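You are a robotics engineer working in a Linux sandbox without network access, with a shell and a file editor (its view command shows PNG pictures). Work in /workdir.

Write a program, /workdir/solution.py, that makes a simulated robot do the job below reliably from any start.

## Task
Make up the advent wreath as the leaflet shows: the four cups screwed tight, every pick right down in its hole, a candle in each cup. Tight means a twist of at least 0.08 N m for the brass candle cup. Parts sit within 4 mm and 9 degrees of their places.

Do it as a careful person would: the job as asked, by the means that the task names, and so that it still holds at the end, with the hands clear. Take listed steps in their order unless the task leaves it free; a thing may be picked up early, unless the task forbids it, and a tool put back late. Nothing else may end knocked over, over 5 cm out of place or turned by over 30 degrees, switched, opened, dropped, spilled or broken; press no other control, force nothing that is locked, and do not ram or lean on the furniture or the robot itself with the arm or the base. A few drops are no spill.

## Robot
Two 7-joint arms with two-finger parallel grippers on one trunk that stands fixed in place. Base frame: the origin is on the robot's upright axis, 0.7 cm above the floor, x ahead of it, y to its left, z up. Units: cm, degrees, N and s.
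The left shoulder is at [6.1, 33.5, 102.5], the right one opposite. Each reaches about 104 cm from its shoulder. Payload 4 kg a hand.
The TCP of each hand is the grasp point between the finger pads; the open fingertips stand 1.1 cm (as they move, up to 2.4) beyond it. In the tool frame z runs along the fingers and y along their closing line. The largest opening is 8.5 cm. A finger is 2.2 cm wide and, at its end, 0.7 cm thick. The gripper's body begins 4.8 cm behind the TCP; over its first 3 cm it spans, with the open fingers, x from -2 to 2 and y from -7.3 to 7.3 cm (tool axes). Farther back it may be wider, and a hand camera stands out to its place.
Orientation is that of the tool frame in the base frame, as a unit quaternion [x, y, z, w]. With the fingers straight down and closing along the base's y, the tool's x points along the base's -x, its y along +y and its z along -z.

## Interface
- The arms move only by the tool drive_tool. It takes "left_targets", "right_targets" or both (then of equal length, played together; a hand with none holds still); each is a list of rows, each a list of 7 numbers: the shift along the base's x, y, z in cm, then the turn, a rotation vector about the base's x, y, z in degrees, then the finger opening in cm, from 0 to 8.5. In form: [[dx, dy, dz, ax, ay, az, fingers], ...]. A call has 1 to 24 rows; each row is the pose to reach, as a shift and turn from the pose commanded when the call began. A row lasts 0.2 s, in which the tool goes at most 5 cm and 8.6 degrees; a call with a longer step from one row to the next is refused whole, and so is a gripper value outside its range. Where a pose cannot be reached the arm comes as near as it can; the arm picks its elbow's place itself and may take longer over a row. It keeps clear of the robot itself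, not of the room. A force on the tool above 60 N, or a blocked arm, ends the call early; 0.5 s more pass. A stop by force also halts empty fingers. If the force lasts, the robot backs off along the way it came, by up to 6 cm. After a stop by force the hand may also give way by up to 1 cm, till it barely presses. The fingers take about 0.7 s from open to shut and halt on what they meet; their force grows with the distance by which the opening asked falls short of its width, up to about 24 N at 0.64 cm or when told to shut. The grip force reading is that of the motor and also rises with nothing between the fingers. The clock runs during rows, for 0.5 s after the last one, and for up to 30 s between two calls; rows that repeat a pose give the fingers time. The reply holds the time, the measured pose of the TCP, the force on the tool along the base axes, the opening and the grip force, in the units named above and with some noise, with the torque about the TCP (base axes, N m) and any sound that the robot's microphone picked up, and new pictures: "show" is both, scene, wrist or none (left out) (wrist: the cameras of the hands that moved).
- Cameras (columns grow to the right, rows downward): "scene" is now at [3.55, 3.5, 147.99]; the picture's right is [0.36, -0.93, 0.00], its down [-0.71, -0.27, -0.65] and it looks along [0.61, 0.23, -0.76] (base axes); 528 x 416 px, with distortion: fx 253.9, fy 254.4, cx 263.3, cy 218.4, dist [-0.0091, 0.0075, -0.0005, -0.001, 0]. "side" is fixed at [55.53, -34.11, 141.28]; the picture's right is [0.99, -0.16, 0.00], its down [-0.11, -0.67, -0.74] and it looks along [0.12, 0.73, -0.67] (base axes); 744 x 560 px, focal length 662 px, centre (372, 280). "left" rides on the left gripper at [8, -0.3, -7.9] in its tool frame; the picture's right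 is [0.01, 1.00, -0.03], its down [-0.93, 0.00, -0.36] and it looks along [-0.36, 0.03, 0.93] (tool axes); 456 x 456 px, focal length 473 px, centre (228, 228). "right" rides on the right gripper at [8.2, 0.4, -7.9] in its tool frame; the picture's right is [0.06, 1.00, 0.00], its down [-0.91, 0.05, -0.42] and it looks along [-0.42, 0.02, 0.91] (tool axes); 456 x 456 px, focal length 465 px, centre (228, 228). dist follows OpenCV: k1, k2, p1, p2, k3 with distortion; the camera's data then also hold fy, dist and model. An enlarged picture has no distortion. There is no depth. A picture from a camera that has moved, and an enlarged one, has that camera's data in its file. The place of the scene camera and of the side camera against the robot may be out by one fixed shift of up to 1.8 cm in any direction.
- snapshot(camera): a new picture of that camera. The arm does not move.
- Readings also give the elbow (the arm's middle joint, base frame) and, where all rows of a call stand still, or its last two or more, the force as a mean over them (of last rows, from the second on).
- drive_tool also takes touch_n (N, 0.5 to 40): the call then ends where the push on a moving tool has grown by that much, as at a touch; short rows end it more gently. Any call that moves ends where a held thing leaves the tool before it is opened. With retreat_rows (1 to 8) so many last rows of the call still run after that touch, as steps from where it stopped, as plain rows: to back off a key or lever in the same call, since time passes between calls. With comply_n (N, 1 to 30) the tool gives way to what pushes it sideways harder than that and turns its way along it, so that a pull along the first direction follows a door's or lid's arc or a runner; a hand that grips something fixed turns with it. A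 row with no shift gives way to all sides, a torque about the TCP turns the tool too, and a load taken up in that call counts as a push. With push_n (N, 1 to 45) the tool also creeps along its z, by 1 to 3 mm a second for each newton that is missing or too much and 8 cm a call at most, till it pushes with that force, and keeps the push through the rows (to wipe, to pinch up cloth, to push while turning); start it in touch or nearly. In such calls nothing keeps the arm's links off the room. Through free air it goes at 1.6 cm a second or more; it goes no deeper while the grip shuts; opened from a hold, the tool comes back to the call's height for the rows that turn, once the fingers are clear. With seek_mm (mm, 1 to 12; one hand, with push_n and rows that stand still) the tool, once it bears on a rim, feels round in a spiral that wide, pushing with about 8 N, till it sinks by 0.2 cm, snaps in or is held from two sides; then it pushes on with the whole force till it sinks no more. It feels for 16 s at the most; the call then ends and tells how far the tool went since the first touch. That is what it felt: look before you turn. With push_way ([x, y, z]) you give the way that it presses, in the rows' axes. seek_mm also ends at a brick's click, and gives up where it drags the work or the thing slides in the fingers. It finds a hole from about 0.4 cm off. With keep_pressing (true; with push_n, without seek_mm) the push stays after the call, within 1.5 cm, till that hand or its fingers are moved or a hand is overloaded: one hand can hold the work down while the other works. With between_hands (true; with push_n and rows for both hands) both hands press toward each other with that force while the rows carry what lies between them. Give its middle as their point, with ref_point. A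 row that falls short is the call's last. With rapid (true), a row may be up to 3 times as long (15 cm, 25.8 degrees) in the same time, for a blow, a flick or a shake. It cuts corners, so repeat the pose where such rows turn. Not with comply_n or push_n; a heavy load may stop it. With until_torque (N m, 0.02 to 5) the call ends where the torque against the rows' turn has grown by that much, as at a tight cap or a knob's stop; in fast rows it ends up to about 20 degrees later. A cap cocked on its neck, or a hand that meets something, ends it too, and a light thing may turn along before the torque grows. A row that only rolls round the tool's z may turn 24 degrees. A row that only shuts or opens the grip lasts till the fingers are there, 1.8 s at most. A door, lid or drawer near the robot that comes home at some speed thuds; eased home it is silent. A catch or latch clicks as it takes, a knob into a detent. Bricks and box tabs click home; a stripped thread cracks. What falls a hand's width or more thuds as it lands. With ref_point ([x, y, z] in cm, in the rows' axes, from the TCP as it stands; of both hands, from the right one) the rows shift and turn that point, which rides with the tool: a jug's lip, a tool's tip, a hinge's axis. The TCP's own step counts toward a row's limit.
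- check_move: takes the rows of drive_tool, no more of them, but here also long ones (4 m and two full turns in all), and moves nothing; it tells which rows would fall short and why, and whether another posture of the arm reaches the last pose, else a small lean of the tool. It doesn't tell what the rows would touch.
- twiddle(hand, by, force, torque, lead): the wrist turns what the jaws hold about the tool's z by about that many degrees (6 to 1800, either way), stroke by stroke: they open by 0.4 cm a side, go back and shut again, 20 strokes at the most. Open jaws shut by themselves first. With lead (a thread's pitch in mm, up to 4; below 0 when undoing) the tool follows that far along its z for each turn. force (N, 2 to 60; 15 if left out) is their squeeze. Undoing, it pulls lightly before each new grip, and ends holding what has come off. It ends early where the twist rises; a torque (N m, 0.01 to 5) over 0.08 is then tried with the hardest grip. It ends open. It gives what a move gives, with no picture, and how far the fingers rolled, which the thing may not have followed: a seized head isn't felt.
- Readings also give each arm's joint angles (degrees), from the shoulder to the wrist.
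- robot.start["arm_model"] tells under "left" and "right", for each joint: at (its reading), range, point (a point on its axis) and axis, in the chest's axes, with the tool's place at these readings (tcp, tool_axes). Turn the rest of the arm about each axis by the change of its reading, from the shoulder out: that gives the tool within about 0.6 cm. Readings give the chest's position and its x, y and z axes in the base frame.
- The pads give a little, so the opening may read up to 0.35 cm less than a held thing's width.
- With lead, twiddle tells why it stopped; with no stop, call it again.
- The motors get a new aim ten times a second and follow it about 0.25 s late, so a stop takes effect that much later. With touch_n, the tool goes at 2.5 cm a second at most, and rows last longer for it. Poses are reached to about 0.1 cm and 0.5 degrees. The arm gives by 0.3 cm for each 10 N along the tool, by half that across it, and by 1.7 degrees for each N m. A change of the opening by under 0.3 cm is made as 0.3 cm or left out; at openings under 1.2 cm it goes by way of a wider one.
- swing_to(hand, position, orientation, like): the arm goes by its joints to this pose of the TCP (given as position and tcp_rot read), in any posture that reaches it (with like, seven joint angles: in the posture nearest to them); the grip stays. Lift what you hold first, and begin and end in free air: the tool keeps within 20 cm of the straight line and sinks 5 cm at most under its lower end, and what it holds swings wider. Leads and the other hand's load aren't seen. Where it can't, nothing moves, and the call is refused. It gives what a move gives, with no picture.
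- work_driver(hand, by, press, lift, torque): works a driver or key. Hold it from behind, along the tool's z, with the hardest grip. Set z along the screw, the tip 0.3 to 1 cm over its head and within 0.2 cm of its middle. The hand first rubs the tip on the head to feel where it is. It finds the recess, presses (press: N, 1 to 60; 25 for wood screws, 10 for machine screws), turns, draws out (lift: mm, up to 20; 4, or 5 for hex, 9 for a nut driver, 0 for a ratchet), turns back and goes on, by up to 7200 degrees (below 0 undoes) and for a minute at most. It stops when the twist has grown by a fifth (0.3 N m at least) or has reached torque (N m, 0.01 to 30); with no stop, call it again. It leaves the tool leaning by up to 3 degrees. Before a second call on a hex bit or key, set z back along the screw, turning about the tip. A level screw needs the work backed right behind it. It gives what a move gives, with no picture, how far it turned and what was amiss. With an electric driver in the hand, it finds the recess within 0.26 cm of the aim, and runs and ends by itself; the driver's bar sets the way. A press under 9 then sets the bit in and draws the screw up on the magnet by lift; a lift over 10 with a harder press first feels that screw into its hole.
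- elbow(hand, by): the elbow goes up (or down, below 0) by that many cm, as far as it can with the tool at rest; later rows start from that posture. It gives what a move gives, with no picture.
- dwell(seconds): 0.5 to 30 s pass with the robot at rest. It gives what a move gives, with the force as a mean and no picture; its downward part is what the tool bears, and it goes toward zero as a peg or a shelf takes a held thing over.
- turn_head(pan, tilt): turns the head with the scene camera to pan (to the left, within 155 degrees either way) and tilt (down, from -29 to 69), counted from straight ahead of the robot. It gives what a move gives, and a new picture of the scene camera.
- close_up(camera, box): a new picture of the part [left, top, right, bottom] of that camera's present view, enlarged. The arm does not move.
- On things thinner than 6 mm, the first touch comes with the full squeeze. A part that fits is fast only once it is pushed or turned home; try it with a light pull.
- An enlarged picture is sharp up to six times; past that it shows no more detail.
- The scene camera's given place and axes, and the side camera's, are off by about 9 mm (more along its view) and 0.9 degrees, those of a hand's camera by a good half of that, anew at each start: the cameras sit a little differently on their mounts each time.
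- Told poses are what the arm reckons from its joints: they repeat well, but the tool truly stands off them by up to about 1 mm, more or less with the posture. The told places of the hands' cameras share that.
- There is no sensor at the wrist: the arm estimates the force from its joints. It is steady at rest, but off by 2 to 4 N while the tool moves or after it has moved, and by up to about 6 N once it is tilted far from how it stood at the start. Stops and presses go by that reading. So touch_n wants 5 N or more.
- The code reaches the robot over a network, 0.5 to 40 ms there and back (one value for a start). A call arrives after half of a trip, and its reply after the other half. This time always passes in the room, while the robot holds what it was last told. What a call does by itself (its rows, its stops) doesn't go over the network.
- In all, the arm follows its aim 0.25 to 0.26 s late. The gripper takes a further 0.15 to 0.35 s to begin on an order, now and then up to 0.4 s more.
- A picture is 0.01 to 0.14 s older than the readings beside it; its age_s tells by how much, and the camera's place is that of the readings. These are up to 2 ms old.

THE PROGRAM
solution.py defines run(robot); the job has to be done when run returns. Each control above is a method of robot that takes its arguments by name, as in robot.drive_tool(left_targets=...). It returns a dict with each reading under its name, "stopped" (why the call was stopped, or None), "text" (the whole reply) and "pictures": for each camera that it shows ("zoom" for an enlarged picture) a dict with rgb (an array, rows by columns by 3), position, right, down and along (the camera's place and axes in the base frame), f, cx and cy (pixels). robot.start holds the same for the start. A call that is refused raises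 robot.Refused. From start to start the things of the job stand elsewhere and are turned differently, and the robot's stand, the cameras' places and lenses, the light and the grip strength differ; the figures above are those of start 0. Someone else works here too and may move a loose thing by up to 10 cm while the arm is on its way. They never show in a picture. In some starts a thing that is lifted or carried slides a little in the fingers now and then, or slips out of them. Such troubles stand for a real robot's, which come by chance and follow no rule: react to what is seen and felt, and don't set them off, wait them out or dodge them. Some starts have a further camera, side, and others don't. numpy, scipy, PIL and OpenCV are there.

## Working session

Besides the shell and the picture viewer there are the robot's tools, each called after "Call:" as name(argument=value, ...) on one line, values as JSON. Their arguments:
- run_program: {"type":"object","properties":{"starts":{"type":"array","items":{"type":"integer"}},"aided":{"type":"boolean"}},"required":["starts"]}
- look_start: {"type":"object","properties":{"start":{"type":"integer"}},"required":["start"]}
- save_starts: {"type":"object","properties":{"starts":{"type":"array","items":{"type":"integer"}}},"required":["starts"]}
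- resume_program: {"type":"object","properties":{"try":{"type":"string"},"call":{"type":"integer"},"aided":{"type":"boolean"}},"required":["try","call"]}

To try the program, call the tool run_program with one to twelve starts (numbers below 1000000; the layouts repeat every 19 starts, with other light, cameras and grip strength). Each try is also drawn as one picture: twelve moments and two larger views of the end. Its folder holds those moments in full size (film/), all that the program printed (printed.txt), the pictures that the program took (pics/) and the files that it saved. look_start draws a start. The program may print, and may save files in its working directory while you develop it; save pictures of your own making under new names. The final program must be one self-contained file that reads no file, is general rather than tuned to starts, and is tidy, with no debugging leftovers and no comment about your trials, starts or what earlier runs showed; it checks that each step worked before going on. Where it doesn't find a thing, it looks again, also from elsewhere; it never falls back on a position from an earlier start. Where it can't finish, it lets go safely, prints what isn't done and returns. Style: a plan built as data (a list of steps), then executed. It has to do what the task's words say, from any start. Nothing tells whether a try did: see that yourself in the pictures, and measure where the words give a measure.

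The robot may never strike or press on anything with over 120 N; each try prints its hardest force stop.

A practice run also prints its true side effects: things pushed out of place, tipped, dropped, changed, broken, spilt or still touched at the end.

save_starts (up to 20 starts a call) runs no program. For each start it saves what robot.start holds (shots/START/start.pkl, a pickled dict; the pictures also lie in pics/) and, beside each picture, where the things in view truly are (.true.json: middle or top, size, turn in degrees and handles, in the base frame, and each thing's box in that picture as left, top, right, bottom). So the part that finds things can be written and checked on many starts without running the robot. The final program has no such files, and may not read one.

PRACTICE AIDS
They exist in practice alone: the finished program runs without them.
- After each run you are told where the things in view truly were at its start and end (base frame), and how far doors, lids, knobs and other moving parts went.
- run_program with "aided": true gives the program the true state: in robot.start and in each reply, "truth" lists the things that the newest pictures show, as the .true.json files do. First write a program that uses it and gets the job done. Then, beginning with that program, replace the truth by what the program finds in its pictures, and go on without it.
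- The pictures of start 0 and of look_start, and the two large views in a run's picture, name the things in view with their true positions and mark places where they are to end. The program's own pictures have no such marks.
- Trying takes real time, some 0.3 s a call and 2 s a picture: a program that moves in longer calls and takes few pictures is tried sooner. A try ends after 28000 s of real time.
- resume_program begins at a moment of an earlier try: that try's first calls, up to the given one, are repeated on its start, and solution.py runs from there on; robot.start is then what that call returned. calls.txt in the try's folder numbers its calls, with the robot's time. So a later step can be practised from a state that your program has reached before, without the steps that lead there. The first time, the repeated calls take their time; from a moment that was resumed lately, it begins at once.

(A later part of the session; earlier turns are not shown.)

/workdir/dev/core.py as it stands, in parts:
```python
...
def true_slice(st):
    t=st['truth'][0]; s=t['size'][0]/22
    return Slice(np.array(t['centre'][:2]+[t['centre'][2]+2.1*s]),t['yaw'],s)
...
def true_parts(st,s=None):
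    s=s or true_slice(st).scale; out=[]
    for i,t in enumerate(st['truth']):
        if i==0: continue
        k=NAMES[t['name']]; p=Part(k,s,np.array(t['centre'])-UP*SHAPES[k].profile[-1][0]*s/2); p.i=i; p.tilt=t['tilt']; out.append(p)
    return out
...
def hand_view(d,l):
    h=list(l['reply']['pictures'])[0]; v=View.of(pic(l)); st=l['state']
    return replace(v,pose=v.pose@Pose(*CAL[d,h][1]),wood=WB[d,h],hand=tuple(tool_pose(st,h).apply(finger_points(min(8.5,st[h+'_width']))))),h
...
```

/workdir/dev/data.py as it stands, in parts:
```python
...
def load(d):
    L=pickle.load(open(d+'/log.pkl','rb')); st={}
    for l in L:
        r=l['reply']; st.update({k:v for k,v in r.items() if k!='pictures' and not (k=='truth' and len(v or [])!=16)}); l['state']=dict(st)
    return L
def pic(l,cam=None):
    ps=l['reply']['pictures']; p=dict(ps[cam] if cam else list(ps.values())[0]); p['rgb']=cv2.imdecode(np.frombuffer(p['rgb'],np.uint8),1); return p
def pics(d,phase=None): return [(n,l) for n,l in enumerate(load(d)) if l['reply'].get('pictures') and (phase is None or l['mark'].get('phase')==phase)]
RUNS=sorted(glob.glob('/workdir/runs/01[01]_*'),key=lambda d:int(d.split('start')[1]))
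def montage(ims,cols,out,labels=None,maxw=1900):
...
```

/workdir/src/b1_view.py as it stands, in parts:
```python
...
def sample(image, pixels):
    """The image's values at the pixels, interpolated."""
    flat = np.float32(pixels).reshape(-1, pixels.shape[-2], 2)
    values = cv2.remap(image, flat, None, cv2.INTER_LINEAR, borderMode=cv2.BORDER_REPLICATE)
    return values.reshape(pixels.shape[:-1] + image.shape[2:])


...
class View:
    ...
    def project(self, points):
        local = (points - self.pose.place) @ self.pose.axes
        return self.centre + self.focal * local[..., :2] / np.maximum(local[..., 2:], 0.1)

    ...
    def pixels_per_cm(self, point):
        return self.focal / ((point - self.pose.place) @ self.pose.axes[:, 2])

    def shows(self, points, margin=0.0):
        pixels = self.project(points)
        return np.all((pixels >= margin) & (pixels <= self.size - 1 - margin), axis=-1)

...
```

```bash
cd /workdir && cat src/c_arm.py
```

```text
# ---------------------------------------------------------------- one arm
class Arm:
    """Moves one hand and takes pictures with its camera."""

    def __init__(self, robot, name, readings):
        self.robot, self.name, self.readings = robot, name, readings
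        self.side = 1 if name == "left" else -1
        chest = Pose(np.array(readings["chest position"]), np.array(readings["chest axes"]).T)
        self.shoulder = chest.apply(np.array(readings["arm_model"][name]["point"][1]))
        self.opening = MAX_OPENING
        picture = View.of(readings["pictures"][name])
        self.lens = replace(picture, pose=self.pose.inverse() @ picture.pose)
        self.correction = Pose(np.zeros(3), np.eye(3))
        self.load = None        # the held part, in the tool frame
        self.parked = False

    # ---- readings
    def reading(self, key):
        return np.array(self.readings[f"{self.name}_{key}"])

    @property
    def pose(self):
        axes = Rotation.from_quat(self.reading("tcp_rot")).as_matrix()
        return Pose(self.reading("position"), axes)

    @property
    def width(self):
        return float(self.reading("width"))

    @property
    def held(self):
        return self.load.moved(self.pose)

    @property
    def mount(self):
        return self.lens.pose @ self.correction

    def call(self, control, **arguments):
        reply = getattr(self.robot, control)(**arguments)
        self.readings.update(reply)
        return reply

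    # ---- reach
    def bearing(self, point):
        return azimuth_of(point - self.shoulder)

    def lean_and_twist(self, pose):
        """The tool's lean from straight down, and its camera's azimuth before that lean.

        The azimuth is counted so that it never passes the stop of the last joint."""
        lean = swing(-UP, pose.axes[:, 2])
        bearing = self.bearing(pose.wrist)
        return lean, bearing + wrap(azimuth_of(turn(-lean) @ pose.axes[:, 0]) - bearing)

    def reaches(self, pose):
        twist = self.lean_and_twist(pose)[1] - self.bearing(pose.wrist)
        span = pose.wrist - self.shoulder
        return NEAREST_WRIST < norm(span) < FARTHEST_WRIST and span[0] > 18 and abs(twist) < 150

    def leaned_into_reach(self, pose, pivot):
        """The pose, leaned about the pivot as far as it takes to bring the wrist within reach."""
        step = np.cross(heading(self.bearing(pivot)), UP)
        for _ in range(45):
            if norm(pose.wrist - self.shoulder) < FARTHEST_WRIST + 0.5:
                break
            pose = pose.turned(step, pivot)
        return pose

    def posture(self, pose):
        """Joint angles that give about this pose with the elbow up."""
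        span = pose.wrist - self.shoulder
        length = min(norm(span), UPPER_ARM + FOREARM - 0.1)
        at_shoulder, at_elbow = np.degrees(np.arccos([
            (UPPER_ARM ** 2 + length ** 2 - FOREARM ** 2) / (2 * UPPER_ARM * length),
            (length ** 2 - UPPER_ARM ** 2 - FOREARM ** 2) / (2 * UPPER_ARM * FOREARM)]))
        raised, bearing = angle_between(span, UP) - at_shoulder, azimuth_of(span)
        bent = angle_between(pose.axes[:, 2], UP) - raised - at_elbow
        twist = self.lean_and_twist(pose)[1] - bearing
        return [-self.side * bearing, raised, 0.0, at_elbow, 0.0, bent, -self.side * twist]

    # ---- moves
    def line(self, start, end, step=4.5, turn_step=8.0):
        """Poses from start to end, close enough together for one row each."""
        (lean0, twist0), (lean1, twist1) = self.lean_and_twist(start), self.lean_and_twist(end)
        angle = norm(lean1 - lean0) + abs(twist1 - twist0)
        count = int(np.ceil(max(norm(end.place - start.place) / step, angle / turn_step, 1)))
        return [Pose(start.place + t * (end.place - start.place),
                     turn(lean0 + t * (lean1 - lean0)) @ tool_axes(twist0 + t * (twist1 - twist0)))
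                for t in np.arange(1, count + 1) / count]

    def follow(self, poses, **options):
        """Drives through the poses; returns the reply of the last call."""
        for first in range(0, len(poses), 24):
            here = self.pose
            rows = [[*map(float, pose.place - here.place),
                     *map(float, rotvec_of(pose.axes @ here.axes.T)), float(self.opening)]
                    for pose in poses[first:first + 24]]
            reply = self.call("drive_tool", **{f"{self.name}_targets": rows}, **options)
            self.check_load()
            if reply["stopped"]:
                break
        return reply

    def check_load(self):
        if self.load and self.width < 0.5 * self.load.width:
            kind, self.load = self.load.kind, None
            raise Setback(f"the {kind} slipped out of the fingers")

    def move(self, *waypoints, step=4.5):
        """Goes through free air by way of the waypoints, and checks that the hand got there."""
        corners = [self.pose, *waypoints]
        poses = [pose for a, b in zip(corners, waypoints) for pose in self.line(a, b, step)]
        stopped = self.follow(poses + poses[-1:])["stopped"]
        miss = waypoints[-1].inverse() @ self.pose
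        self.parked = False
        if norm(miss.place) > 1.0 or norm(rotvec_of(miss.axes)) > 4:
            raise Setback(f"the {self.name} hand fell short ({stopped or 'out of reach'})")

    def feel(self, end, force=6.0, step=0.3):
        """Goes toward the pose until something is touched; tells whether it was."""
        return bool(self.follow(self.line(self.pose, end, step), touch_n=force)["stopped"])

    def press_down(self, force, **options):
        self.follow([self.pose] * 8, push_n=force, push_way=[0, 0, -1], **options)

    def fingers(self, opening):
        self.opening = min(opening, MAX_OPENING)
        self.follow([self.pose])

    def swing_to(self, pose):
        self.call("swing_to", hand=self.name, position=pose.place.tolist(),
                  orientation=Rotation.from_matrix(pose.axes).as_quat().tolist(),
                  like=[float(angle) for angle in self.posture(pose)])

    # ---- pictures
    def viewpoint(self, target, distance, axes):
        """The tool's pose with these axes that has the target in the middle of the picture."""
        return Pose(target - axes @ self.mount.apply(distance * UP), axes)

    def corrected(self, picture):
        view = View.of(picture)
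        return replace(view, pose=view.pose @ self.correction)

    def look(self):
        return self.corrected(self.call("snapshot", camera=self.name)["pictures"][self.name])

    def look_closely(self, target, radius):
        box = replace(self.lens, pose=self.pose @ self.mount).box_round(target, radius)
        return self.corrected(self.call("close_up", camera=self.name, box=box)["pictures"]["zoom"])
```

```bash
cd /workdir && cat dev/aided_job.py dev/wrap.py
```

```text
class Bench:
    def __init__(self):
        self.slice=None; self.loose=[]; self.fitted=[]; self.racks=[]; self.leaflet=None
    def clearance(self, points, ignore=None, floor=True):
        s=self.slice; z=points[...,2]; foot,back=self.leaflet
        lean=np.radians(LEAFLET_LEAN)
        d=[(foot-points)@back*np.cos(lean)+np.minimum(z-s.table_height,32)*np.sin(lean)-1.0]
        if floor:
            d+=[z-s.table_height+.4, cylinder_distance(norm((points-s.centre)[...,:2]),z,s.radius,0,s.centre[2]-.4)]
        best=np.min(d,axis=0)
        for part in self.loose+self.fitted:
            if part is not ignore:
                near=norm(points-part.middle)<12
                best[near]=np.minimum(best[near],part.distance(points[near]))
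        return best

def grip_pose(part, az, tilt):
    axes=tool_axes(az,tilt); t=np.radians(tilt)
    if part.kind=='cup':
        inset=.7; point=part.at(FLANGE_HEIGHT)+UP*(.2+inset*np.cos(t)+1.1*np.sin(t))
    else:
        inset=1.3 if part.kind=='candle' else 1.0; point=part.middle
    return Pose(point-axes[:,2]*(fingertip_reach(part.width)-inset),axes)

NAMES={'cup':'brass candle cup','ball':'silver ball pick','cone':'frosted cone pick','boxwood':'boxwood pick','candle':'tall red candle'}
class Job:
    def __init__(self, robot):
        self.robot=robot; self.readings=dict(robot.start)
        self.arms=[Arm(robot,n,self.readings) for n in ('left','right')]
        self.bench=Bench(); self.gauged=set()
    def true(self): return self.robot.truth
    def true_slice(self):
        t=self.true()[0]; s=t['size'][0]/22
        self.bench.slice=Slice(np.array(t['centre'][:2]+[t['centre'][2]+2.1*s]),t['yaw'],s)
    def true_part(self,i):
        t=self.true()[i]; kind=[k for k,v in NAMES.items() if v==t['name']][0]; s=self.bench.slice.scale
        p=Part(kind,s,np.array(t['centre'])-UP*SHAPES[kind].profile[-1][0]*s/2); p.i=i; p.tilt=t['tilt']; return p
    def other(self,arm): return self.arms[arm is self.arms[0]]
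    def travel(self, arm, goal, ignore=None):
        pts=hand_points(max(arm.opening,arm.width))
        if arm.load: pts=np.vstack([pts,arm.load.skin()])
        here=arm.pose
        ends=[self.bench.clearance(p.apply(pts),ignore).min() for p in (here,goal)]
        for h in max(here.place[2],goal.place[2])+np.arange(0,25,1.5):
            a,b=[arm.leaned_into_reach(p.shifted((h-p.place[2])*UP),p.place+(h-p.place[2])*UP) for p in (here,goal)]
            way=np.array([p.apply(pts) for p in [a]+arm.line(a,b,1.5)])
            if self.bench.clearance(way,ignore).min()>1.5: break
        arm.move(a,b,goal)
    def park(self,arm,first=False):
        if arm.parked: return
        az=arm.side*5.
        pose=Pose(arm.shoulder+36*heading(az)+UP*0,tool_axes(az,10))
        while self.bench.clearance(pose.apply(hand_points(8.5))).min()<4 and abs(az)<40:
            az-=arm.side*5; pose=Pose(arm.shoulder+36*heading(az),tool_axes(az,10))
        if not first: self.travel(arm,pose)
        q=arm.reading('joint angles'); 
        if first or abs(q-arm.posture(pose)).max()>40:
            print('  swing',arm.name,q); arm.swing_to(pose)
        arm.parked=True
    def above(self,arm,target,distance,az=None):
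        az=arm.bearing(target) if az is None else az
        return arm.leaned_into_reach(arm.viewpoint(target,distance,tool_axes(az,24)),target)
    def plan(self,part,goal):
        best=(np.inf,)
        for arm in self.arms:
            for tilt in range(0,51,5):
                res=[]
                for thing,extra in ((part,1.6),(goal,.9)):
                    b=arm.bearing(thing.foot); offs=np.arange(-130,131,10.)
                    poses=[grip_pose(thing,b+o,tilt) for o in offs]
                    ok=np.array([arm.reaches(p) and arm.reaches(p.shifted(6*UP)) for p in poses])
                    if not ok.any(): break
                    pts=hand_points(part.width+extra); pts=np.array([p.apply(pts) for p in poses])
                    c=self.bench.clearance(np.concatenate([pts,pts+2*UP],1),part).min(1)
                    cost=np.where(ok,100*np.maximum(0,.8-c)**2+(offs/60)**2*(1+tilt/15),np.inf)
                    if thing is goal and part.kind=='cup':
                        good=ok&(c>.5)&(abs(offs)<=(130 if tilt<=10 else 70)); m=len(offs)//2
                        if not good[m]: break
                        hi=m+np.argmin(np.r_[good[m:],False])-1; lo=m-np.argmin(np.r_[good[m::-1],False])+1
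                        if hi-lo<4: break
                        res.append((600/(offs[hi]-offs[lo]),b+offs[hi],offs[hi]-offs[lo]))
                    else: res.append((cost.min(),b+offs[cost.argmin()],c[cost.argmin()]))
                else:
                    cost=res[0][0]+res[1][0]+(tilt/20)**2
                    if cost<best[0]: best=(cost,arm,tilt,res[0][1],res[1][1],res[0][2],res[1][2])
        return best
    def watch_pose(self,obs,arm,target):
        best=(np.inf,None); pts=hand_points(8.5); w=arm.pose
        wp=np.vstack([w.apply(hand_points(4)[::4]),np.linspace(w.wrist,arm.reading('elbow'),6)])
        for da,tilt,roll,dist in product(range(-45,46,15),(45,55),(120,135,150),(26,31)):
            pose=obs.viewpoint(target,dist,tool_axes(obs.bearing(target)+da,tilt,obs.side*roll))
            if not obs.reaches(pose): continue
            P=pose.apply(pts[::2]); c=self.bench.clearance(P).min(); gap=norm(P[:,None]-wp).min()
            ray=(pose@obs.mount).axes[:,2]; elev=90-angle_between(ray,-UP)
            cost=max(0,4-c)**2+.2*max(0,12-gap)**2+((elev-18)/8)**2+((norm(pose.wrist-obs.shoulder)-45)/12)**2+(da/40)**2+(ray@heading(arm.bearing(target)))**2*2
            if cost<best[0]: best=(cost,pose,da,tilt,roll,dist,c,gap,elev,norm(pose.wrist-obs.shoulder))
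        print('  watch',np.array([best[0],*best[2:]]))
        return best[1]
    def fit(self,i,goal_of):
        self.true_slice(); part=self.true_part(i)
        self.bench.loose=[self.true_part(j) for j in self.todo if j!=i]+[part]
        if part.tilt>10: print('  LYING',part.tilt); return
        cost,arm,tilt,az0,az1,c0,c1=self.plan(part,goal_of()); obs=self.other(arm)
        print(i,part.kind,part.foot,arm.name,'tilt',tilt,np.array([cost,az0,az1,c0,c1]),'t',self.readings['time_s'])
        self.robot.mark(part=i,arm=arm.name,phase='approach')
        self.park(obs)
        for k in range(3):
            arm.opening=8.5
            self.travel(arm,self.above(arm,part.middle,19,arm.bearing(part.foot)+np.clip(wrap(az0-arm.bearing(part.foot)),-40,40))); self.robot.mark(phase='look'); arm.look()
            new=self.true_part(i)
            if norm(new.foot-part.foot)<.3: break
            print('  MOVED',part.foot,new.foot); return self.fit(i,goal_of)
        grip=grip_pose(part,az0,tilt); arm.opening=part.width+1.6
        self.robot.mark(phase='descend')
        self.travel(arm,grip.shifted(4.5*UP),part)
        if arm.feel(grip,8,.5): raise Setback('touched')
        arm.fingers(0); arm.load=part.moved(arm.pose.inverse()); arm.load.foot[1]=0; arm.check_load(); self.bench.loose.remove(part)
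        self.robot.mark(phase='gripped',load=arm.load); arm.look(); print('  width',arm.width/part.scale)
        self.robot.mark(phase='carry')
        arm.move(arm.pose.shifted(3.5*UP),step=.7)
        self.true_slice(); goal=goal_of(); s=goal.scale
        depth={'cup':STUD_HEIGHT,'candle':CUP_DEPTH}.get(part.kind,HOLE_DEPTH)*s
        def over(az,h):
            ax=tool_axes(az,tilt); return Pose(goal.foot+UP*(depth+h)-ax@arm.load.foot,ax)
        self.robot.mark(phase='gauge')
        axis=turn([-arm.side*40.,0,0])@UP; station=np.array([48,arm.side*14.,108]); lean=turn(swing(UP,axis))
        if part.kind not in self.gauged or part.kind=='boxwood':
            self.gauged.add(part.kind)
            for n,az in enumerate((-90,-30,30)):
                ax=lean@tool_axes(arm.side*az,tilt); pose=Pose(station-ax@arm.load.foot,ax)
                self.travel(arm,pose) if n==0 else arm.move(pose)
                self.robot.close_up(camera='scene',box=self.scene.box_round(station,7))
        self.robot.mark(phase='carry2')
        self.travel(arm,over(az1,3.5)); arm.look()
        self.robot.mark(phase='insert')
        self.true_slice(); goal=goal_of()
        err=self.true_part(i).foot-arm.held.foot; print('  in-hand err',err,self.true()[i]['tilt'])
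        def state(): return self.true_part(i).foot-goal.foot,self.true()[i]['tilt'],arm.reading('ft_force'),self.readings['time_s']
        grid=sorted((.2*(u*heading(0.)+v*heading(60.)) for u in range(-3,4) for v in range(-3,4)),key=lambda p:(round(norm(p),2),azimuth_of(p)))[:19]
        for n,miss in enumerate(grid):
            top=over(az1,.35).shifted(miss-err)
            arm.move(*([arm.pose.shifted(.3*UP)] if n else []),top)
            arm.feel(top.shifted(-(depth+.55)*UP),6,.15); print('  probe',n,*state())
            if (arm.held.foot+err-goal.foot)[2]<depth-.25: break
        arm.press_down(8); print('  pressed',*state())
        if part.kind=='cup':
            self.robot.mark(phase='screw'); pivot=arm.held.middle; arm.load=None
            total=0; start=arm.pose.shifted(.03*UP); stops=0; at=0
            def pose_at(a,tot): return start.turned(-UP*a,pivot).shifted(-UP*THREAD_PITCH*min(tot,1300)/360)
            while total<1900 and stops<4:
                if at>c1-14:
                    arm.fingers(part.width+1.1); arm.follow([pose_at(a,total) for a in np.linspace(at,0,int(at/8)+2)[1:]]); arm.fingers(0); at=0
                by,step=(12,2) if stops else (c1-at,8)
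                r=arm.follow([pose_at(at+a,total+a) for a in np.linspace(0,by,int(np.ceil(by/step))+1)[1:]],until_torque=.15 if stops else .2)
                now=arm.lean_and_twist(start)[1]-arm.lean_and_twist(arm.pose)[1]; done=now-at; at=now; total+=done
                print('   stroke',round(by),round(done),round(total),bool(r['stopped']),self.true()[i]['centre'],self.true()[i]['yaw'],self.true()[0]['centre'][:2],self.true()[0]['yaw'],arm.reading('ft_force'),arm.reading('wrist_torque'),arm.width)
                stops=stops+1 if r['stopped'] else 0
                if arm.width<1: break
            arm.fingers(part.width+1.1)
        else:
            arm.load=None; arm.fingers(part.width+.9)
        self.robot.mark(phase='leave')
        arm.move(arm.pose.shifted(5*UP)); arm.opening=8.5
        self.bench.fitted.append(goal); self.true_slice()
        self.travel(arm,self.above(arm,self.bench.slice.centre,30)); self.robot.mark(phase='check'); arm.look()
        goal=goal_of(); print('  end',*state())
    def main(self):
        self.true_slice(); b=self.bench; self.todo=list(range(1,16))
        b.loose=[self.true_part(i) for i in self.todo]
        mean=lambda k:np.mean([p.foot for p in b.loose if p.kind==k],0)
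        back=unit(np.cross(mean('candle')-mean('boxwood'),UP)); back[2]=0
        b.leaflet=((mean('candle')+mean('boxwood'))/2+back*19,back)
        for arm in self.arms: self.park(arm,True)
        self.robot.mark(phase='scene'); v=self.scene=View.of(self.robot.snapshot(camera='scene')['pictures']['scene'])
        for r in (15,36): self.robot.close_up(camera='scene',box=v.box_round(b.slice.centre,r))
        self.robot.close_up(camera='scene',box=v.box_round(b.slice.centre+back*23+UP*8,19))
        for arm in self.arms:
            C=b.slice.centre; az=arm.bearing(C)
            for da,tilt,roll,dist,off in [(0,24,0,34,0),(0,24,70,30,3),(0,24,-70,30,3),(0,50,0,26,0),(40,30,0,23,0),(-40,30,0,23,0)]:
                T=C+off*heading(az+roll)
                self.travel(arm,arm.leaned_into_reach(arm.viewpoint(T,dist,tool_axes(az+da,tilt,roll)),T)); self.robot.mark(phase='cal',arm=arm.name); arm.look()
            for k in (['cup','cone','candle'] if arm.side>0 else ['cup','boxwood']):
                self.travel(arm,self.above(arm,mean(k),40)); self.robot.mark(phase='survey',arm=arm.name); arm.look()
            self.park(arm)
        s=b.slice.scale; idx=lambda k:[p.i for p in [self.true_part(i) for i in range(1,16)] if p.kind==k]
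        order=np.argsort(-b.slice.studs[:,0])
        steps=[(i,lambda k=k:Part('cup',s,b.slice.studs[k])) for i,k in zip(idx('cup'),order)]
        steps+=[(i,lambda k=k,kind=kind:Part(kind,s,b.slice.holes[k]-UP*HOLE_DEPTH*s)) for kind,ks in (('cone',(1,3)),('ball',(0,2)),('boxwood',(4,5,6,7))) for i,k in zip(idx(kind),ks)]
        steps+=[(i,lambda k=k:Part('candle',s,b.slice.studs[k]+UP*(CUP_HEIGHT-CUP_DEPTH)*s)) for i,k in zip(idx('candle'),order[:3])]
        for i,g in steps:
            try: self.fit(i,g)
            except (Setback,self.robot.Refused) as e:
                print('  SETBACK',e,self.readings['stopped'],self.true()[i],[a.reading('joint angles') for a in self.arms])
                for arm in self.arms:
                    if arm.parked: continue
                    try:
                        arm.load=None; arm.fingers(arm.width+1); arm.move(arm.leaned_into_reach(arm.pose.shifted(8*UP),arm.pose.place+8*UP)); self.park(arm,True)
                    except (Setback,self.robot.Refused) as e: print('  again',e)
                if 'slipped' in str(e):
                    p=np.array(self.true()[i]['centre']); arm=self.arms[int(p[1]<0)]; self.robot.mark(phase='dropped',arm=arm.name); arm.opening=8.5
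                    try:
                        if p[2]>70:
                            for d in (40,20): self.travel(arm,self.above(arm,p,d)); arm.look()
                        self.park(arm)
                    except Setback as e2: print('  again',e2)
            self.todo.remove(i)
        for arm in self.arms: self.park(arm)
def run(robot):
    Job(robot).main()


# ======== dev wrapper
import pickle as _pk, time as _tm, traceback as _tb
np.set_printoptions(precision=2,suppress=True,linewidth=200)
class _Proxy:
    def __init__(s,r):
        s._r=r; s.start=r.start; s.Refused=r.Refused; s.truth=r.start.get('truth'); s._mark={}; s.n=0
        s._log=[dict(name='start',args={},reply=s._slim(r.start),mark={},stack=[])]
    def _slim(s,r): return {k:({c:{a:(cv2.imencode('.png',np.asarray(b))[1].tobytes() if a=='rgb' else b) for a,b in p.items()} for c,p in v.items()} if k=='pictures' else v) for k,v in r.items() if k!='arm_model' or not hasattr(s,'_log')}
    def mark(s,**k): s._mark.update({a:((b.kind,b.foot,b.axis) if isinstance(b,Part) else b) for a,b in k.items()})
    def __getattr__(s,name):
        f=getattr(s._r,name)
        def call(**k):
            s.n+=1; st=[x.name for x in _tb.extract_stack()[4:-1]]
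            try: r=f(**k)
            except s.Refused as e:
                s._log.append(dict(name=name,args=k,reply={'refused':str(e)},mark=dict(s._mark),stack=st)); raise
            if r.get('truth') and len(r['truth'])==16: s.truth=r['truth']
            s._log.append(dict(name=name,args=k,reply=s._slim(r),mark=dict(s._mark),stack=st)); return r
        return call
_run=run
def run(robot):
    p=_Proxy(robot); t=_tm.time()
    try: _run(p)
    except Exception: print('CRASH',_tb.format_exc())
    finally:
        _pk.dump(p._log,open('log.pkl','wb')); print('real',_tm.time()-t,'cpu',_tm.process_time()); print('-'*1100)
```

```bash
cd /workdir && cat dev/data.py dev/core.py dev/t_map.py; cat mont.py last.sh
```

```text
import pickle,glob,cv2,numpy as np,sys,functools
np.set_printoptions(precision=2,suppress=True,linewidth=200)
@functools.lru_cache(4)
def load(d):
    L=pickle.load(open(d+'/log.pkl','rb')); st={}
    for l in L:
        r=l['reply']; st.update({k:v for k,v in r.items() if k!='pictures' and not (k=='truth' and len(v or [])!=16)}); l['state']=dict(st)
    return L
def pic(l,cam=None):
    ps=l['reply']['pictures']; p=dict(ps[cam] if cam else list(ps.values())[0]); p['rgb']=cv2.imdecode(np.frombuffer(p['rgb'],np.uint8),1); return p
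def pics(d,phase=None): return [(n,l) for n,l in enumerate(load(d)) if l['reply'].get('pictures') and (phase is None or l['mark'].get('phase')==phase)]
RUNS=sorted(glob.glob('/workdir/runs/01[01]_*'),key=lambda d:int(d.split('start')[1]))
def montage(ims,cols,out,labels=None,maxw=1900):
    h=max(i.shape[0] for i in ims); w=max(i.shape[1] for i in ims); rows=-(-len(ims)//cols); m=np.zeros((rows*h,cols*w,3),np.uint8)
    for k,i in enumerate(ims):
        if i.ndim==2: i=np.dstack([i]*3)
        m[k//cols*h:k//cols*h+i.shape[0],k%cols*w:k%cols*w+i.shape[1]]=i
    f=min(1,maxw/m.shape[1]); m=cv2.resize(m,None,fx=f,fy=f,interpolation=cv2.INTER_AREA)
    for k,t in enumerate(labels or []): cv2.putText(m,str(t),(int(k%cols*w*f)+2,int(k//cols*h*f)+12),0,.42,(255,255,0),1,cv2.LINE_AA)
    cv2.imwrite(out,m[...,::-1])
import glob
from data import *
for f in sorted(glob.glob('/workdir/src/*.py')): exec(compile(open(f).read(),f,'exec'))
NAMES={'brass candle cup':'cup','silver ball pick':'ball','frosted cone pick':'cone','boxwood pick':'boxwood','tall red candle':'candle'}
def true_slice(st):
    t=st['truth'][0]; s=t['size'][0]/22
    return Slice(np.array(t['centre'][:2]+[t['centre'][2]+2.1*s]),t['yaw'],s)
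CAL=pickle.load(open('/workdir/dev/cal.pkl','rb'))
def true_parts(st,s=None):
    s=s or true_slice(st).scale; out=[]
    for i,t in enumerate(st['truth']):
        if i==0: continue
        k=NAMES[t['name']]; p=Part(k,s,np.array(t['centre'])-UP*SHAPES[k].profile[-1][0]*s/2); p.i=i; p.tilt=t['tilt']; out.append(p)
    return out
WB=pickle.load(open('/workdir/dev/wb.pkl','rb'))
def tool_pose(st,h): return Pose(np.array(st[h+'_position']),Rotation.from_quat(st[h+'_tcp_rot']).as_matrix())
def hand_view(d,l):
    h=list(l['reply']['pictures'])[0]; v=View.of(pic(l)); st=l['state']
    return replace(v,pose=v.pose@Pose(*CAL[d,h][1]),wood=WB[d,h],hand=tuple(tool_pose(st,h).apply(finger_points(min(8.5,st[h+'_width']))))),h
def hull_mask(v,pts):
    m=np.zeros(v.rgb.shape[:2],np.uint8); cv2.fillConvexPoly(m,cv2.convexHull(np.int32(np.clip(v.project(pts.reshape(-1,3)),-2000,2000))),1); return m
from core import *
ims=[];lab=[]
for k,d in enumerate(RUNS):
    P=pics(d,'survey')+pics(d,'look')+pics(d,'check')
    n,l=P[[1,8,10,-1,3,1,9,10,-5,1,20,1,9,11,-2][k]]
    v,h=hand_view(d,l); S=v.stuff
    col=sum(S[a][...,None]*np.array(c) for a,c in dict(cup=(255,255,0),candle=(255,0,0),boxwood=(0,255,0),ball=(0,120,0),cone=(60,60,255),rack=(120,60,0)).items())*v.clear[...,None]+(1-v.clear[...,None])*v.rgb
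    ims+=[v.rgb,np.uint8(np.clip(col,0,255))]; lab+=[d[-7:]+f' {n}','']
montage(ims,6,'../v/a.png',lab)
import sys
from PIL import Image, ImageDraw
out=sys.argv[1]; cols=int(sys.argv[2]); fs=sys.argv[3:]
ims=[Image.open(f).convert('RGB') for f in fs]
w=max(i.width for i in ims);h=max(i.height for i in ims)
rows=(len(ims)+cols-1)//cols
m=Image.new('RGB',(w*cols,h*rows))
for k,i in enumerate(ims):
    ImageDraw.Draw(i).text((3,3),'/'.join(fs[k].split('/')[-3::2]),fill=(255,255,0))
    m.paste(i,(w*(k%cols),h*(k//cols)))
if m.width>2000: m=m.resize((2000,m.height*2000//m.width),Image.LANCZOS)
m.save(out)
#!/bin/bash
echo /workdir/runs/$(ls /workdir/runs | sort -n | tail -${1:-1} | head -1)
```

```bash
cd /workdir/dev && cat > t_show.py <<'E'
from core import *
ims=[];lab=[]
for d in [RUNS[2],RUNS[4],RUNS[6]]:
    for ph,idx in (('survey',[0,1,2,4]),('look',[0,3,5,7,12]),('carry2',[1,4,8,12]),('check',[2,8,-1])):
        P=pics(d,ph)
        for i in idx:
            if i<len(P):
                n,l=P[i]; ims.append(pic(l)['rgb']); lab.append(f'{d[-7:]} {ph} {n}')
    break
montage(ims,4,'../v/a.png',lab,1700)
E
python3 t_show.py
```

```text
(no output)
```

View /workdir/v/a.png

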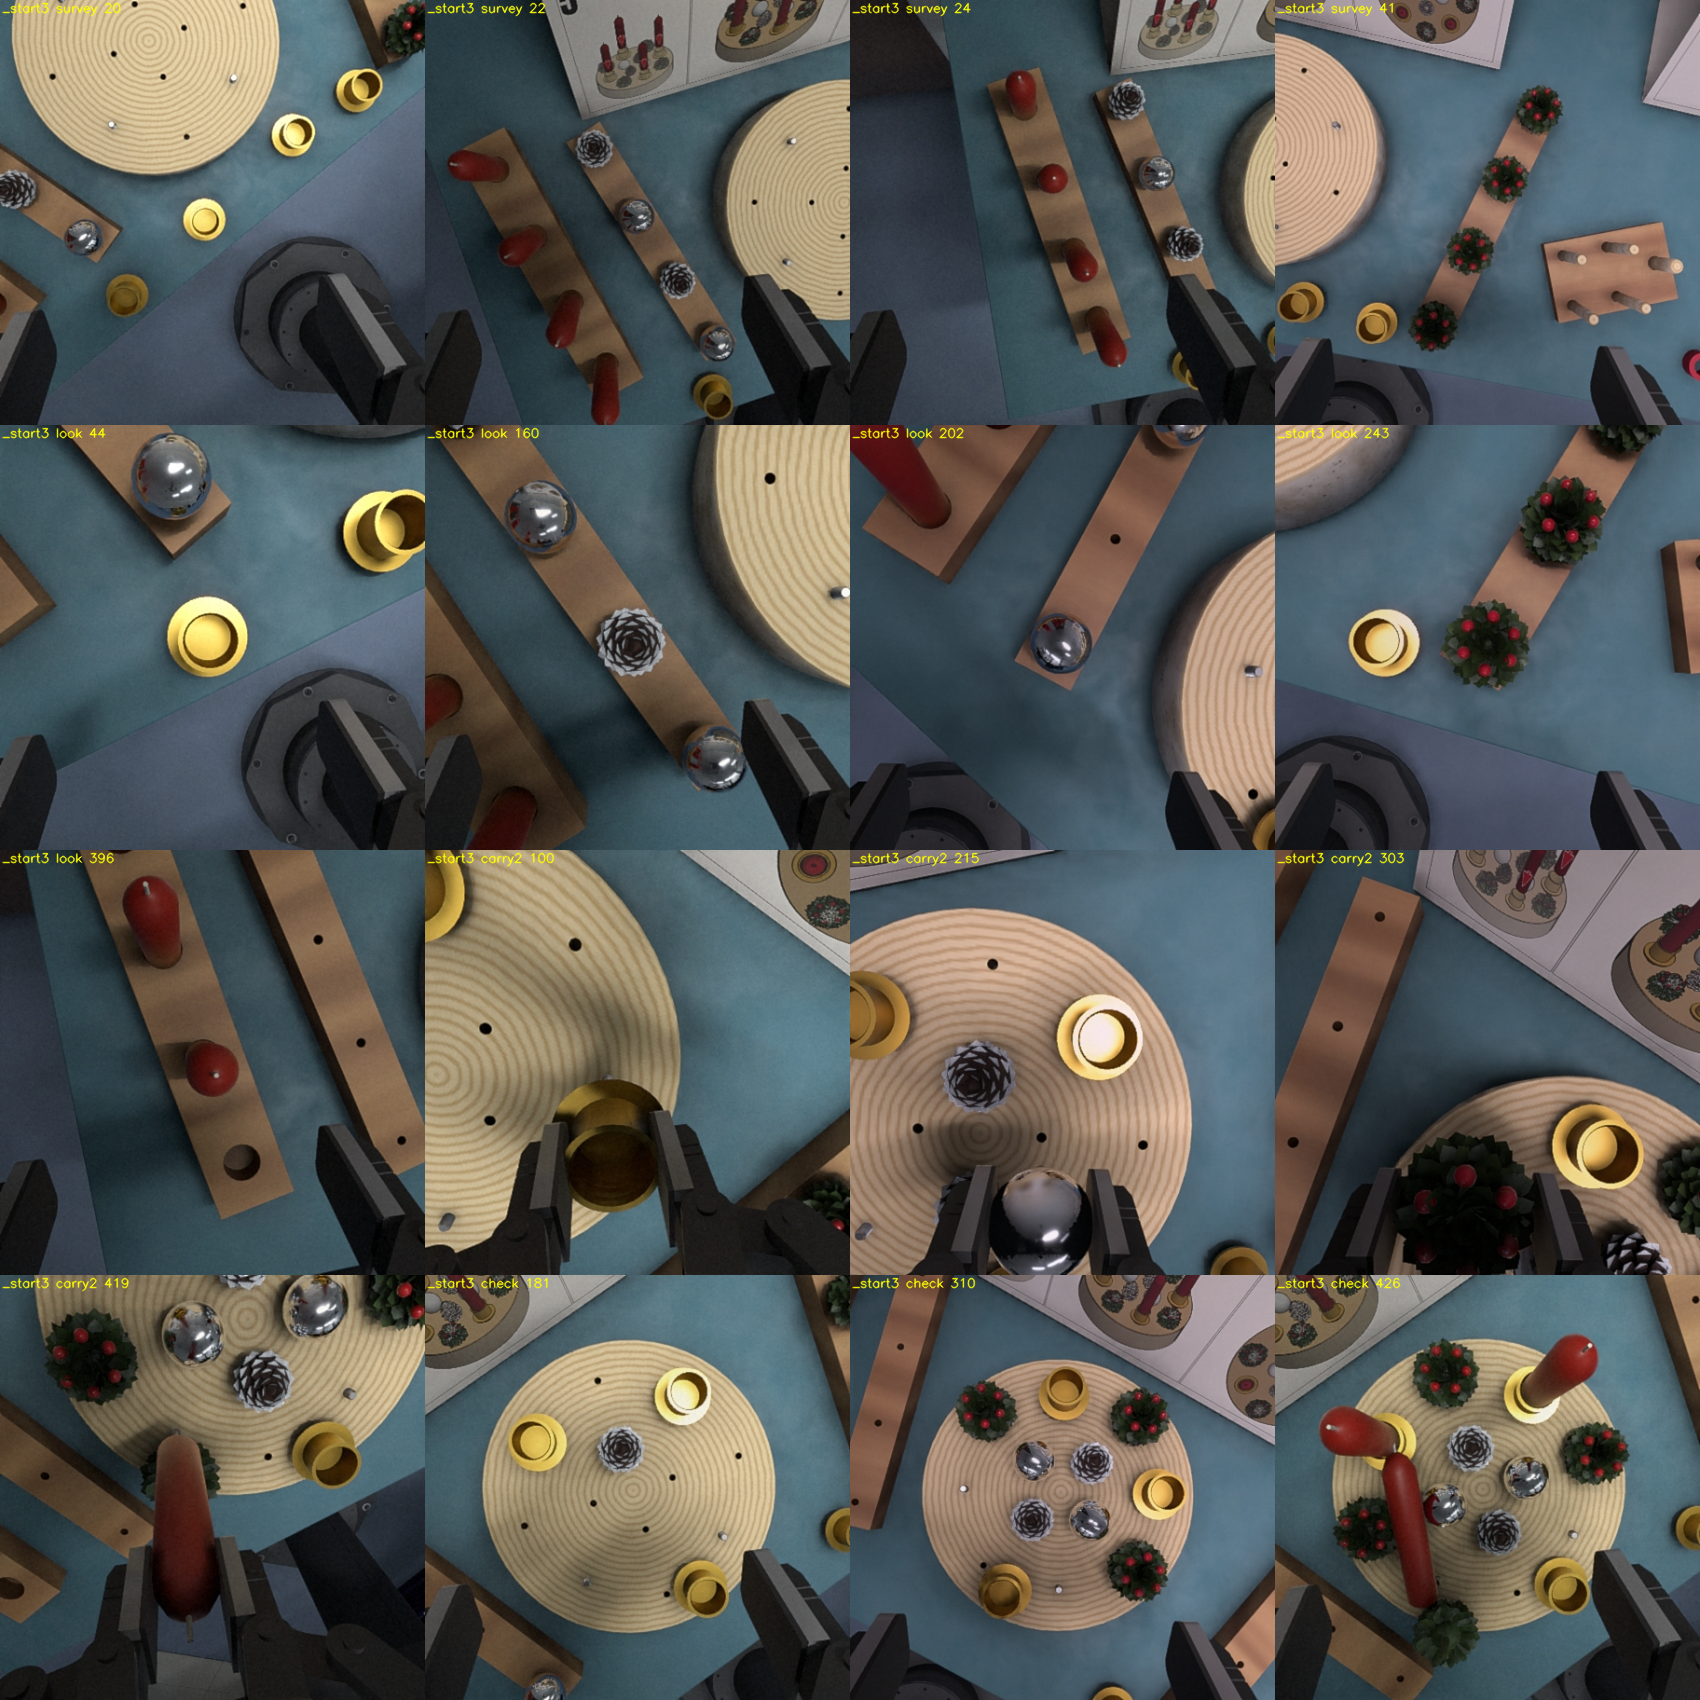

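View /workdir/start0/pics/000_scene.png

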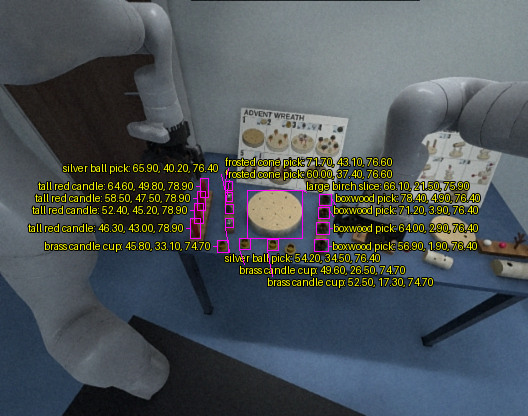

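```bash
cd /workdir/dev && cat > t_show.py <<'E'
from core import *
ims=[];lab=[]
for d in RUNS:
    seen={}
    for n,l in pics(d):
        if l['name']!='snapshot' or l['args'].get('camera')=='scene': continue
        for p in true_parts(l['state']):
            s=true_slice(l['state'])
            free=p.kind=='ball' and p.foot[2]<s.table_height+.3 and p.tilt<10
            if p.tilt>20 or free:
                v,h=hand_view(d,l); c=np.array(l['state']['truth'][p.i]['centre'])
                if v.shows(c,40) and sample(v.clear,v.project(c[None]))[0]>.5 and len(seen.setdefault(p.i,[]))<(1 if free else 4) and all(n-m>12 for m in seen[p.i]):
                    seen[p.i].append(n); r=int(7*v.pixels_per_cm(c)); 
                    ims.append(cv2.resize(cv2.getRectSubPix(v.rgb,(2*r,2*r),tuple(v.project(c))),(260,260),interpolation=cv2.INTER_CUBIC)); lab.append(f'{d.split("start")[1]} {n} {p.kind} {p.tilt:.0f} z{c[2]-s.table_height:.1f}')
print(len(ims))
montage(ims,7,'../v/a.png',lab,1820)
E
python3 t_show.py
```

```text
16
```

View /workdir/v/a.png

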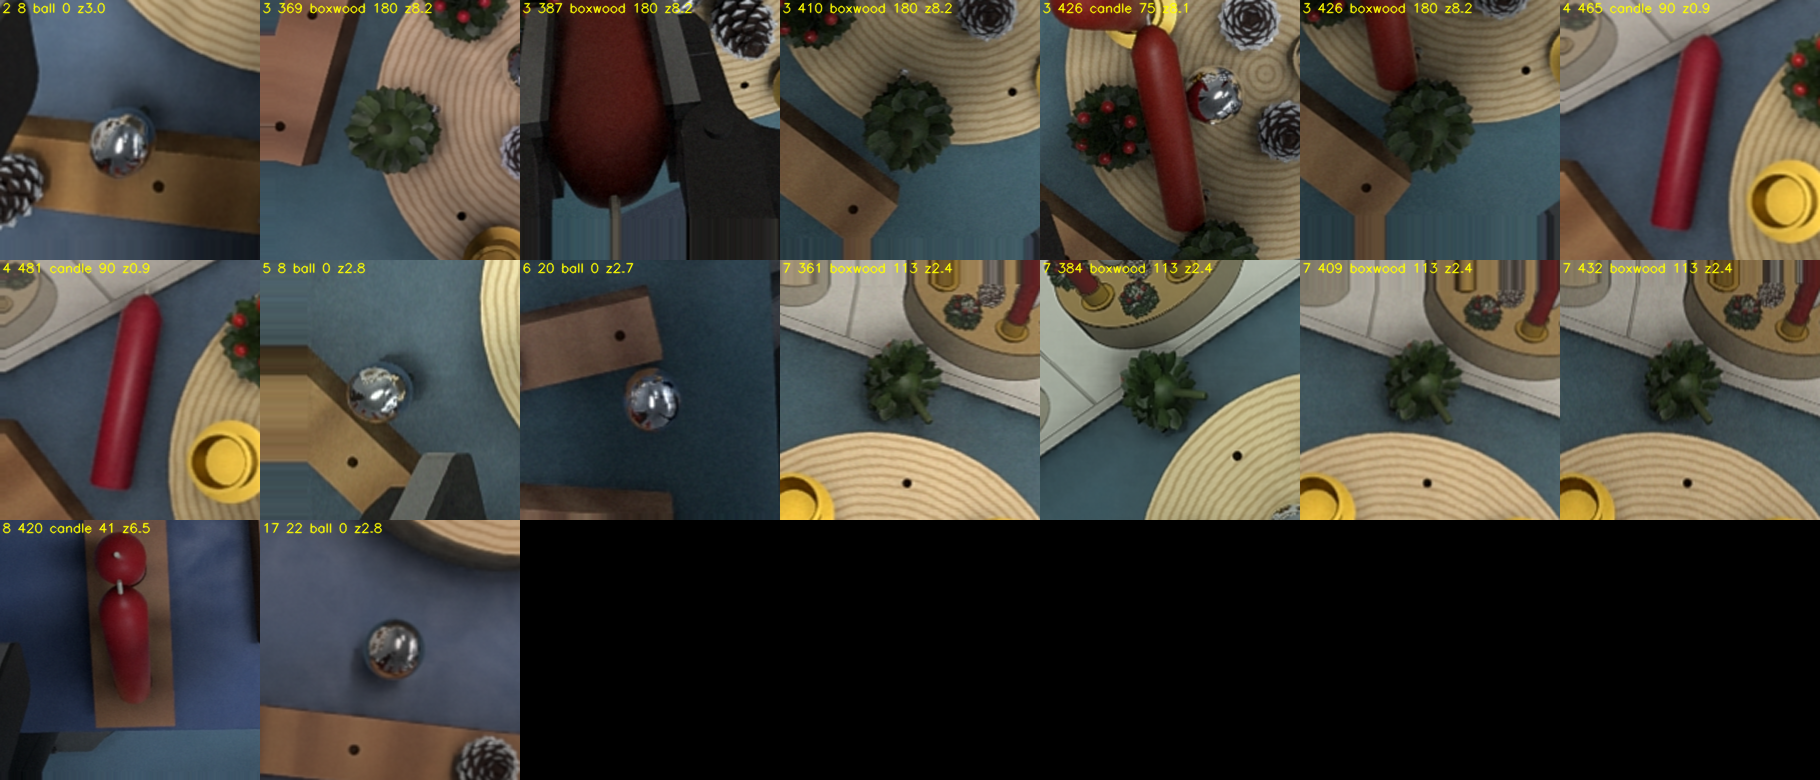

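```bash
cd /workdir/dev && cat > t_slip.py <<'E'
from core import *
for d in RUNS:
    L=load(d)
    for n,l in enumerate(L):
        s=l['reply'].get('stopped')
        if s and 'left the tool' in s:
            g=max(m for m in range(n) if L[m]['mark'].get('phase')=='gripped'); h=l['mark']['arm']; i=l['mark']['part']
            print(d[-8:],n,l['mark']['phase'],i,'dt',round(l['reply']['time_s']-L[g]['state']['time_s'],1),'moved',np.array(l['state'][h+'_position'])-L[g]['state'][h+'_position'],'w',l['state'][h+'_width'],repr(s))
            print('   ',l['reply']['text'][:300].replace('\n',' | '))
import collections
C=collections.Counter()
import re
for d in RUNS:
    for l in load(d):
        s=l['reply'].get('stopped') or l['reply'].get('refused')
        if s: C[re.sub(r'[\d.]+','#',s)[:150]]+=1
for k,v in C.most_common(): print(v,k)
print(load(RUNS[0])[50]['reply'].keys())
E
python3 t_slip.py
```

```text
0_start3 150 carry2 15 dt 4.8 moved [5.12 9.1  9.76] w 0.0 'stopped in row 13 (left hand): the held thing left the tool; the commanded pose is now the measured one'
    time_s: 307.3 | left_position: [58.09, 12.69, 86.94] | left_tcp_rot: [0.849, 0.528, 0.013, -0.013] | left_ft_force: [-0.8, -1.2, 0.5] | left_wrist_torque: [0.18, -0.2, 0.01] | left_width: 0.0 | left_grip_force: 25.4 | left_joint angles: [38.2, 45.0, 29.5, 77.2, -20.4, 63.5, -70.7] | left_elbow: [29.9, 14.99, 132.0]
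1_start4 132 screw 14 dt 25.4 moved [19.39  8.15  4.91] w 2.65 'stopped in row 1 (left hand): the held thing left the tool; the commanded pose is now the measured one'
    time_s: 261.6 | left_position: [72.86, 13.58, 82.23] | left_tcp_rot: [0.845, 0.527, 0.073, -0.046] | left_ft_force: [1.0, -0.5, -1.4] | left_mean force: [0.01, -0.5, 3.07] | left_wrist_torque: [0.11, -0.07, 0.0] | left_width: 2.65 | left_grip_force: 40.6 | left_joint angles: [26.3, 65.9, 20.9, 38.2, -9.5, 76.0, -79
1_start9 362 carry 12 dt 1.2 moved [0.07 0.09 3.23] w 3.39 'stopped in row 5 (left hand): the held thing left the tool; the commanded pose is now the measured one'
    time_s: 696.2 | left_position: [86.69, 9.36, 83.67] | left_tcp_rot: [0.955, -0.141, 0.257, 0.039] | left_ft_force: [1.9, 0.7, -1.0] | left_wrist_torque: [-0.04, 0.31, -0.14] | left_width: 3.39 | left_grip_force: 0.0 | left_joint angles: [8.9, 68.2, -25.2, 40.3, 30.1, 45.1, -11.7] | left_elbow: [44.6, 27.6, 118.32] | 
_start10 50 gauge 13 dt 3.0 moved [-0.01  0.   18.26] w 0.0 'stopped in row 4 (left hand): the held thing left the tool; the commanded pose is now the measured one'
    time_s: 89.4 | left_position: [50.57, 21.91, 96.18] | left_tcp_rot: [0.983, -0.124, 0.131, 0.017] | left_ft_force: [-0.2, -1.4, 2.0] | left_wrist_torque: [0.25, 0.12, -0.05] | left_width: 0.0 | left_grip_force: 29.5 | left_joint angles: [7.8, 15.9, -7.4, 106.8, 3.1, 42.2, -2.3] | left_elbow: [17.4, 32.0, 143.01] | ri
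186 stopped in row # (left hand): the torque grew by the amount asked; the commanded pose is now the measured one
124 stopped in row # (right hand): the force on the tool changed by as much as was asked; the commanded pose now lies on the row's line, as far along as t
106 stopped in row # (left hand): the force on the tool changed by as much as was asked; the commanded pose now lies on the row's line, as far along as th
106 stopped in row # (right hand): the torque grew by the amount asked; the commanded pose is now the measured one
4 stopped in row # (left hand): the held thing left the tool; the commanded pose is now the measured one
3 row # steps farther than a row can; nothing moved
dict_keys(['stopped', 'text', 'time_s', 'left_position', 'left_tcp_rot', 'left_ft_force', 'left_wrist_torque', 'left_width', 'left_grip_force', 'left_joint angles', 'left_elbow', 'right_position', 'right_tcp_rot', 'right_ft_force', 'right_wrist_torque', 'right_width', 'right_grip_force', 'right_joint angles', 'right_elbow', "left joints allow a turn about the tool's z of", 'chest position', 'chest axes', 'head pan, tilt', 'truth', 'pictures'])
```

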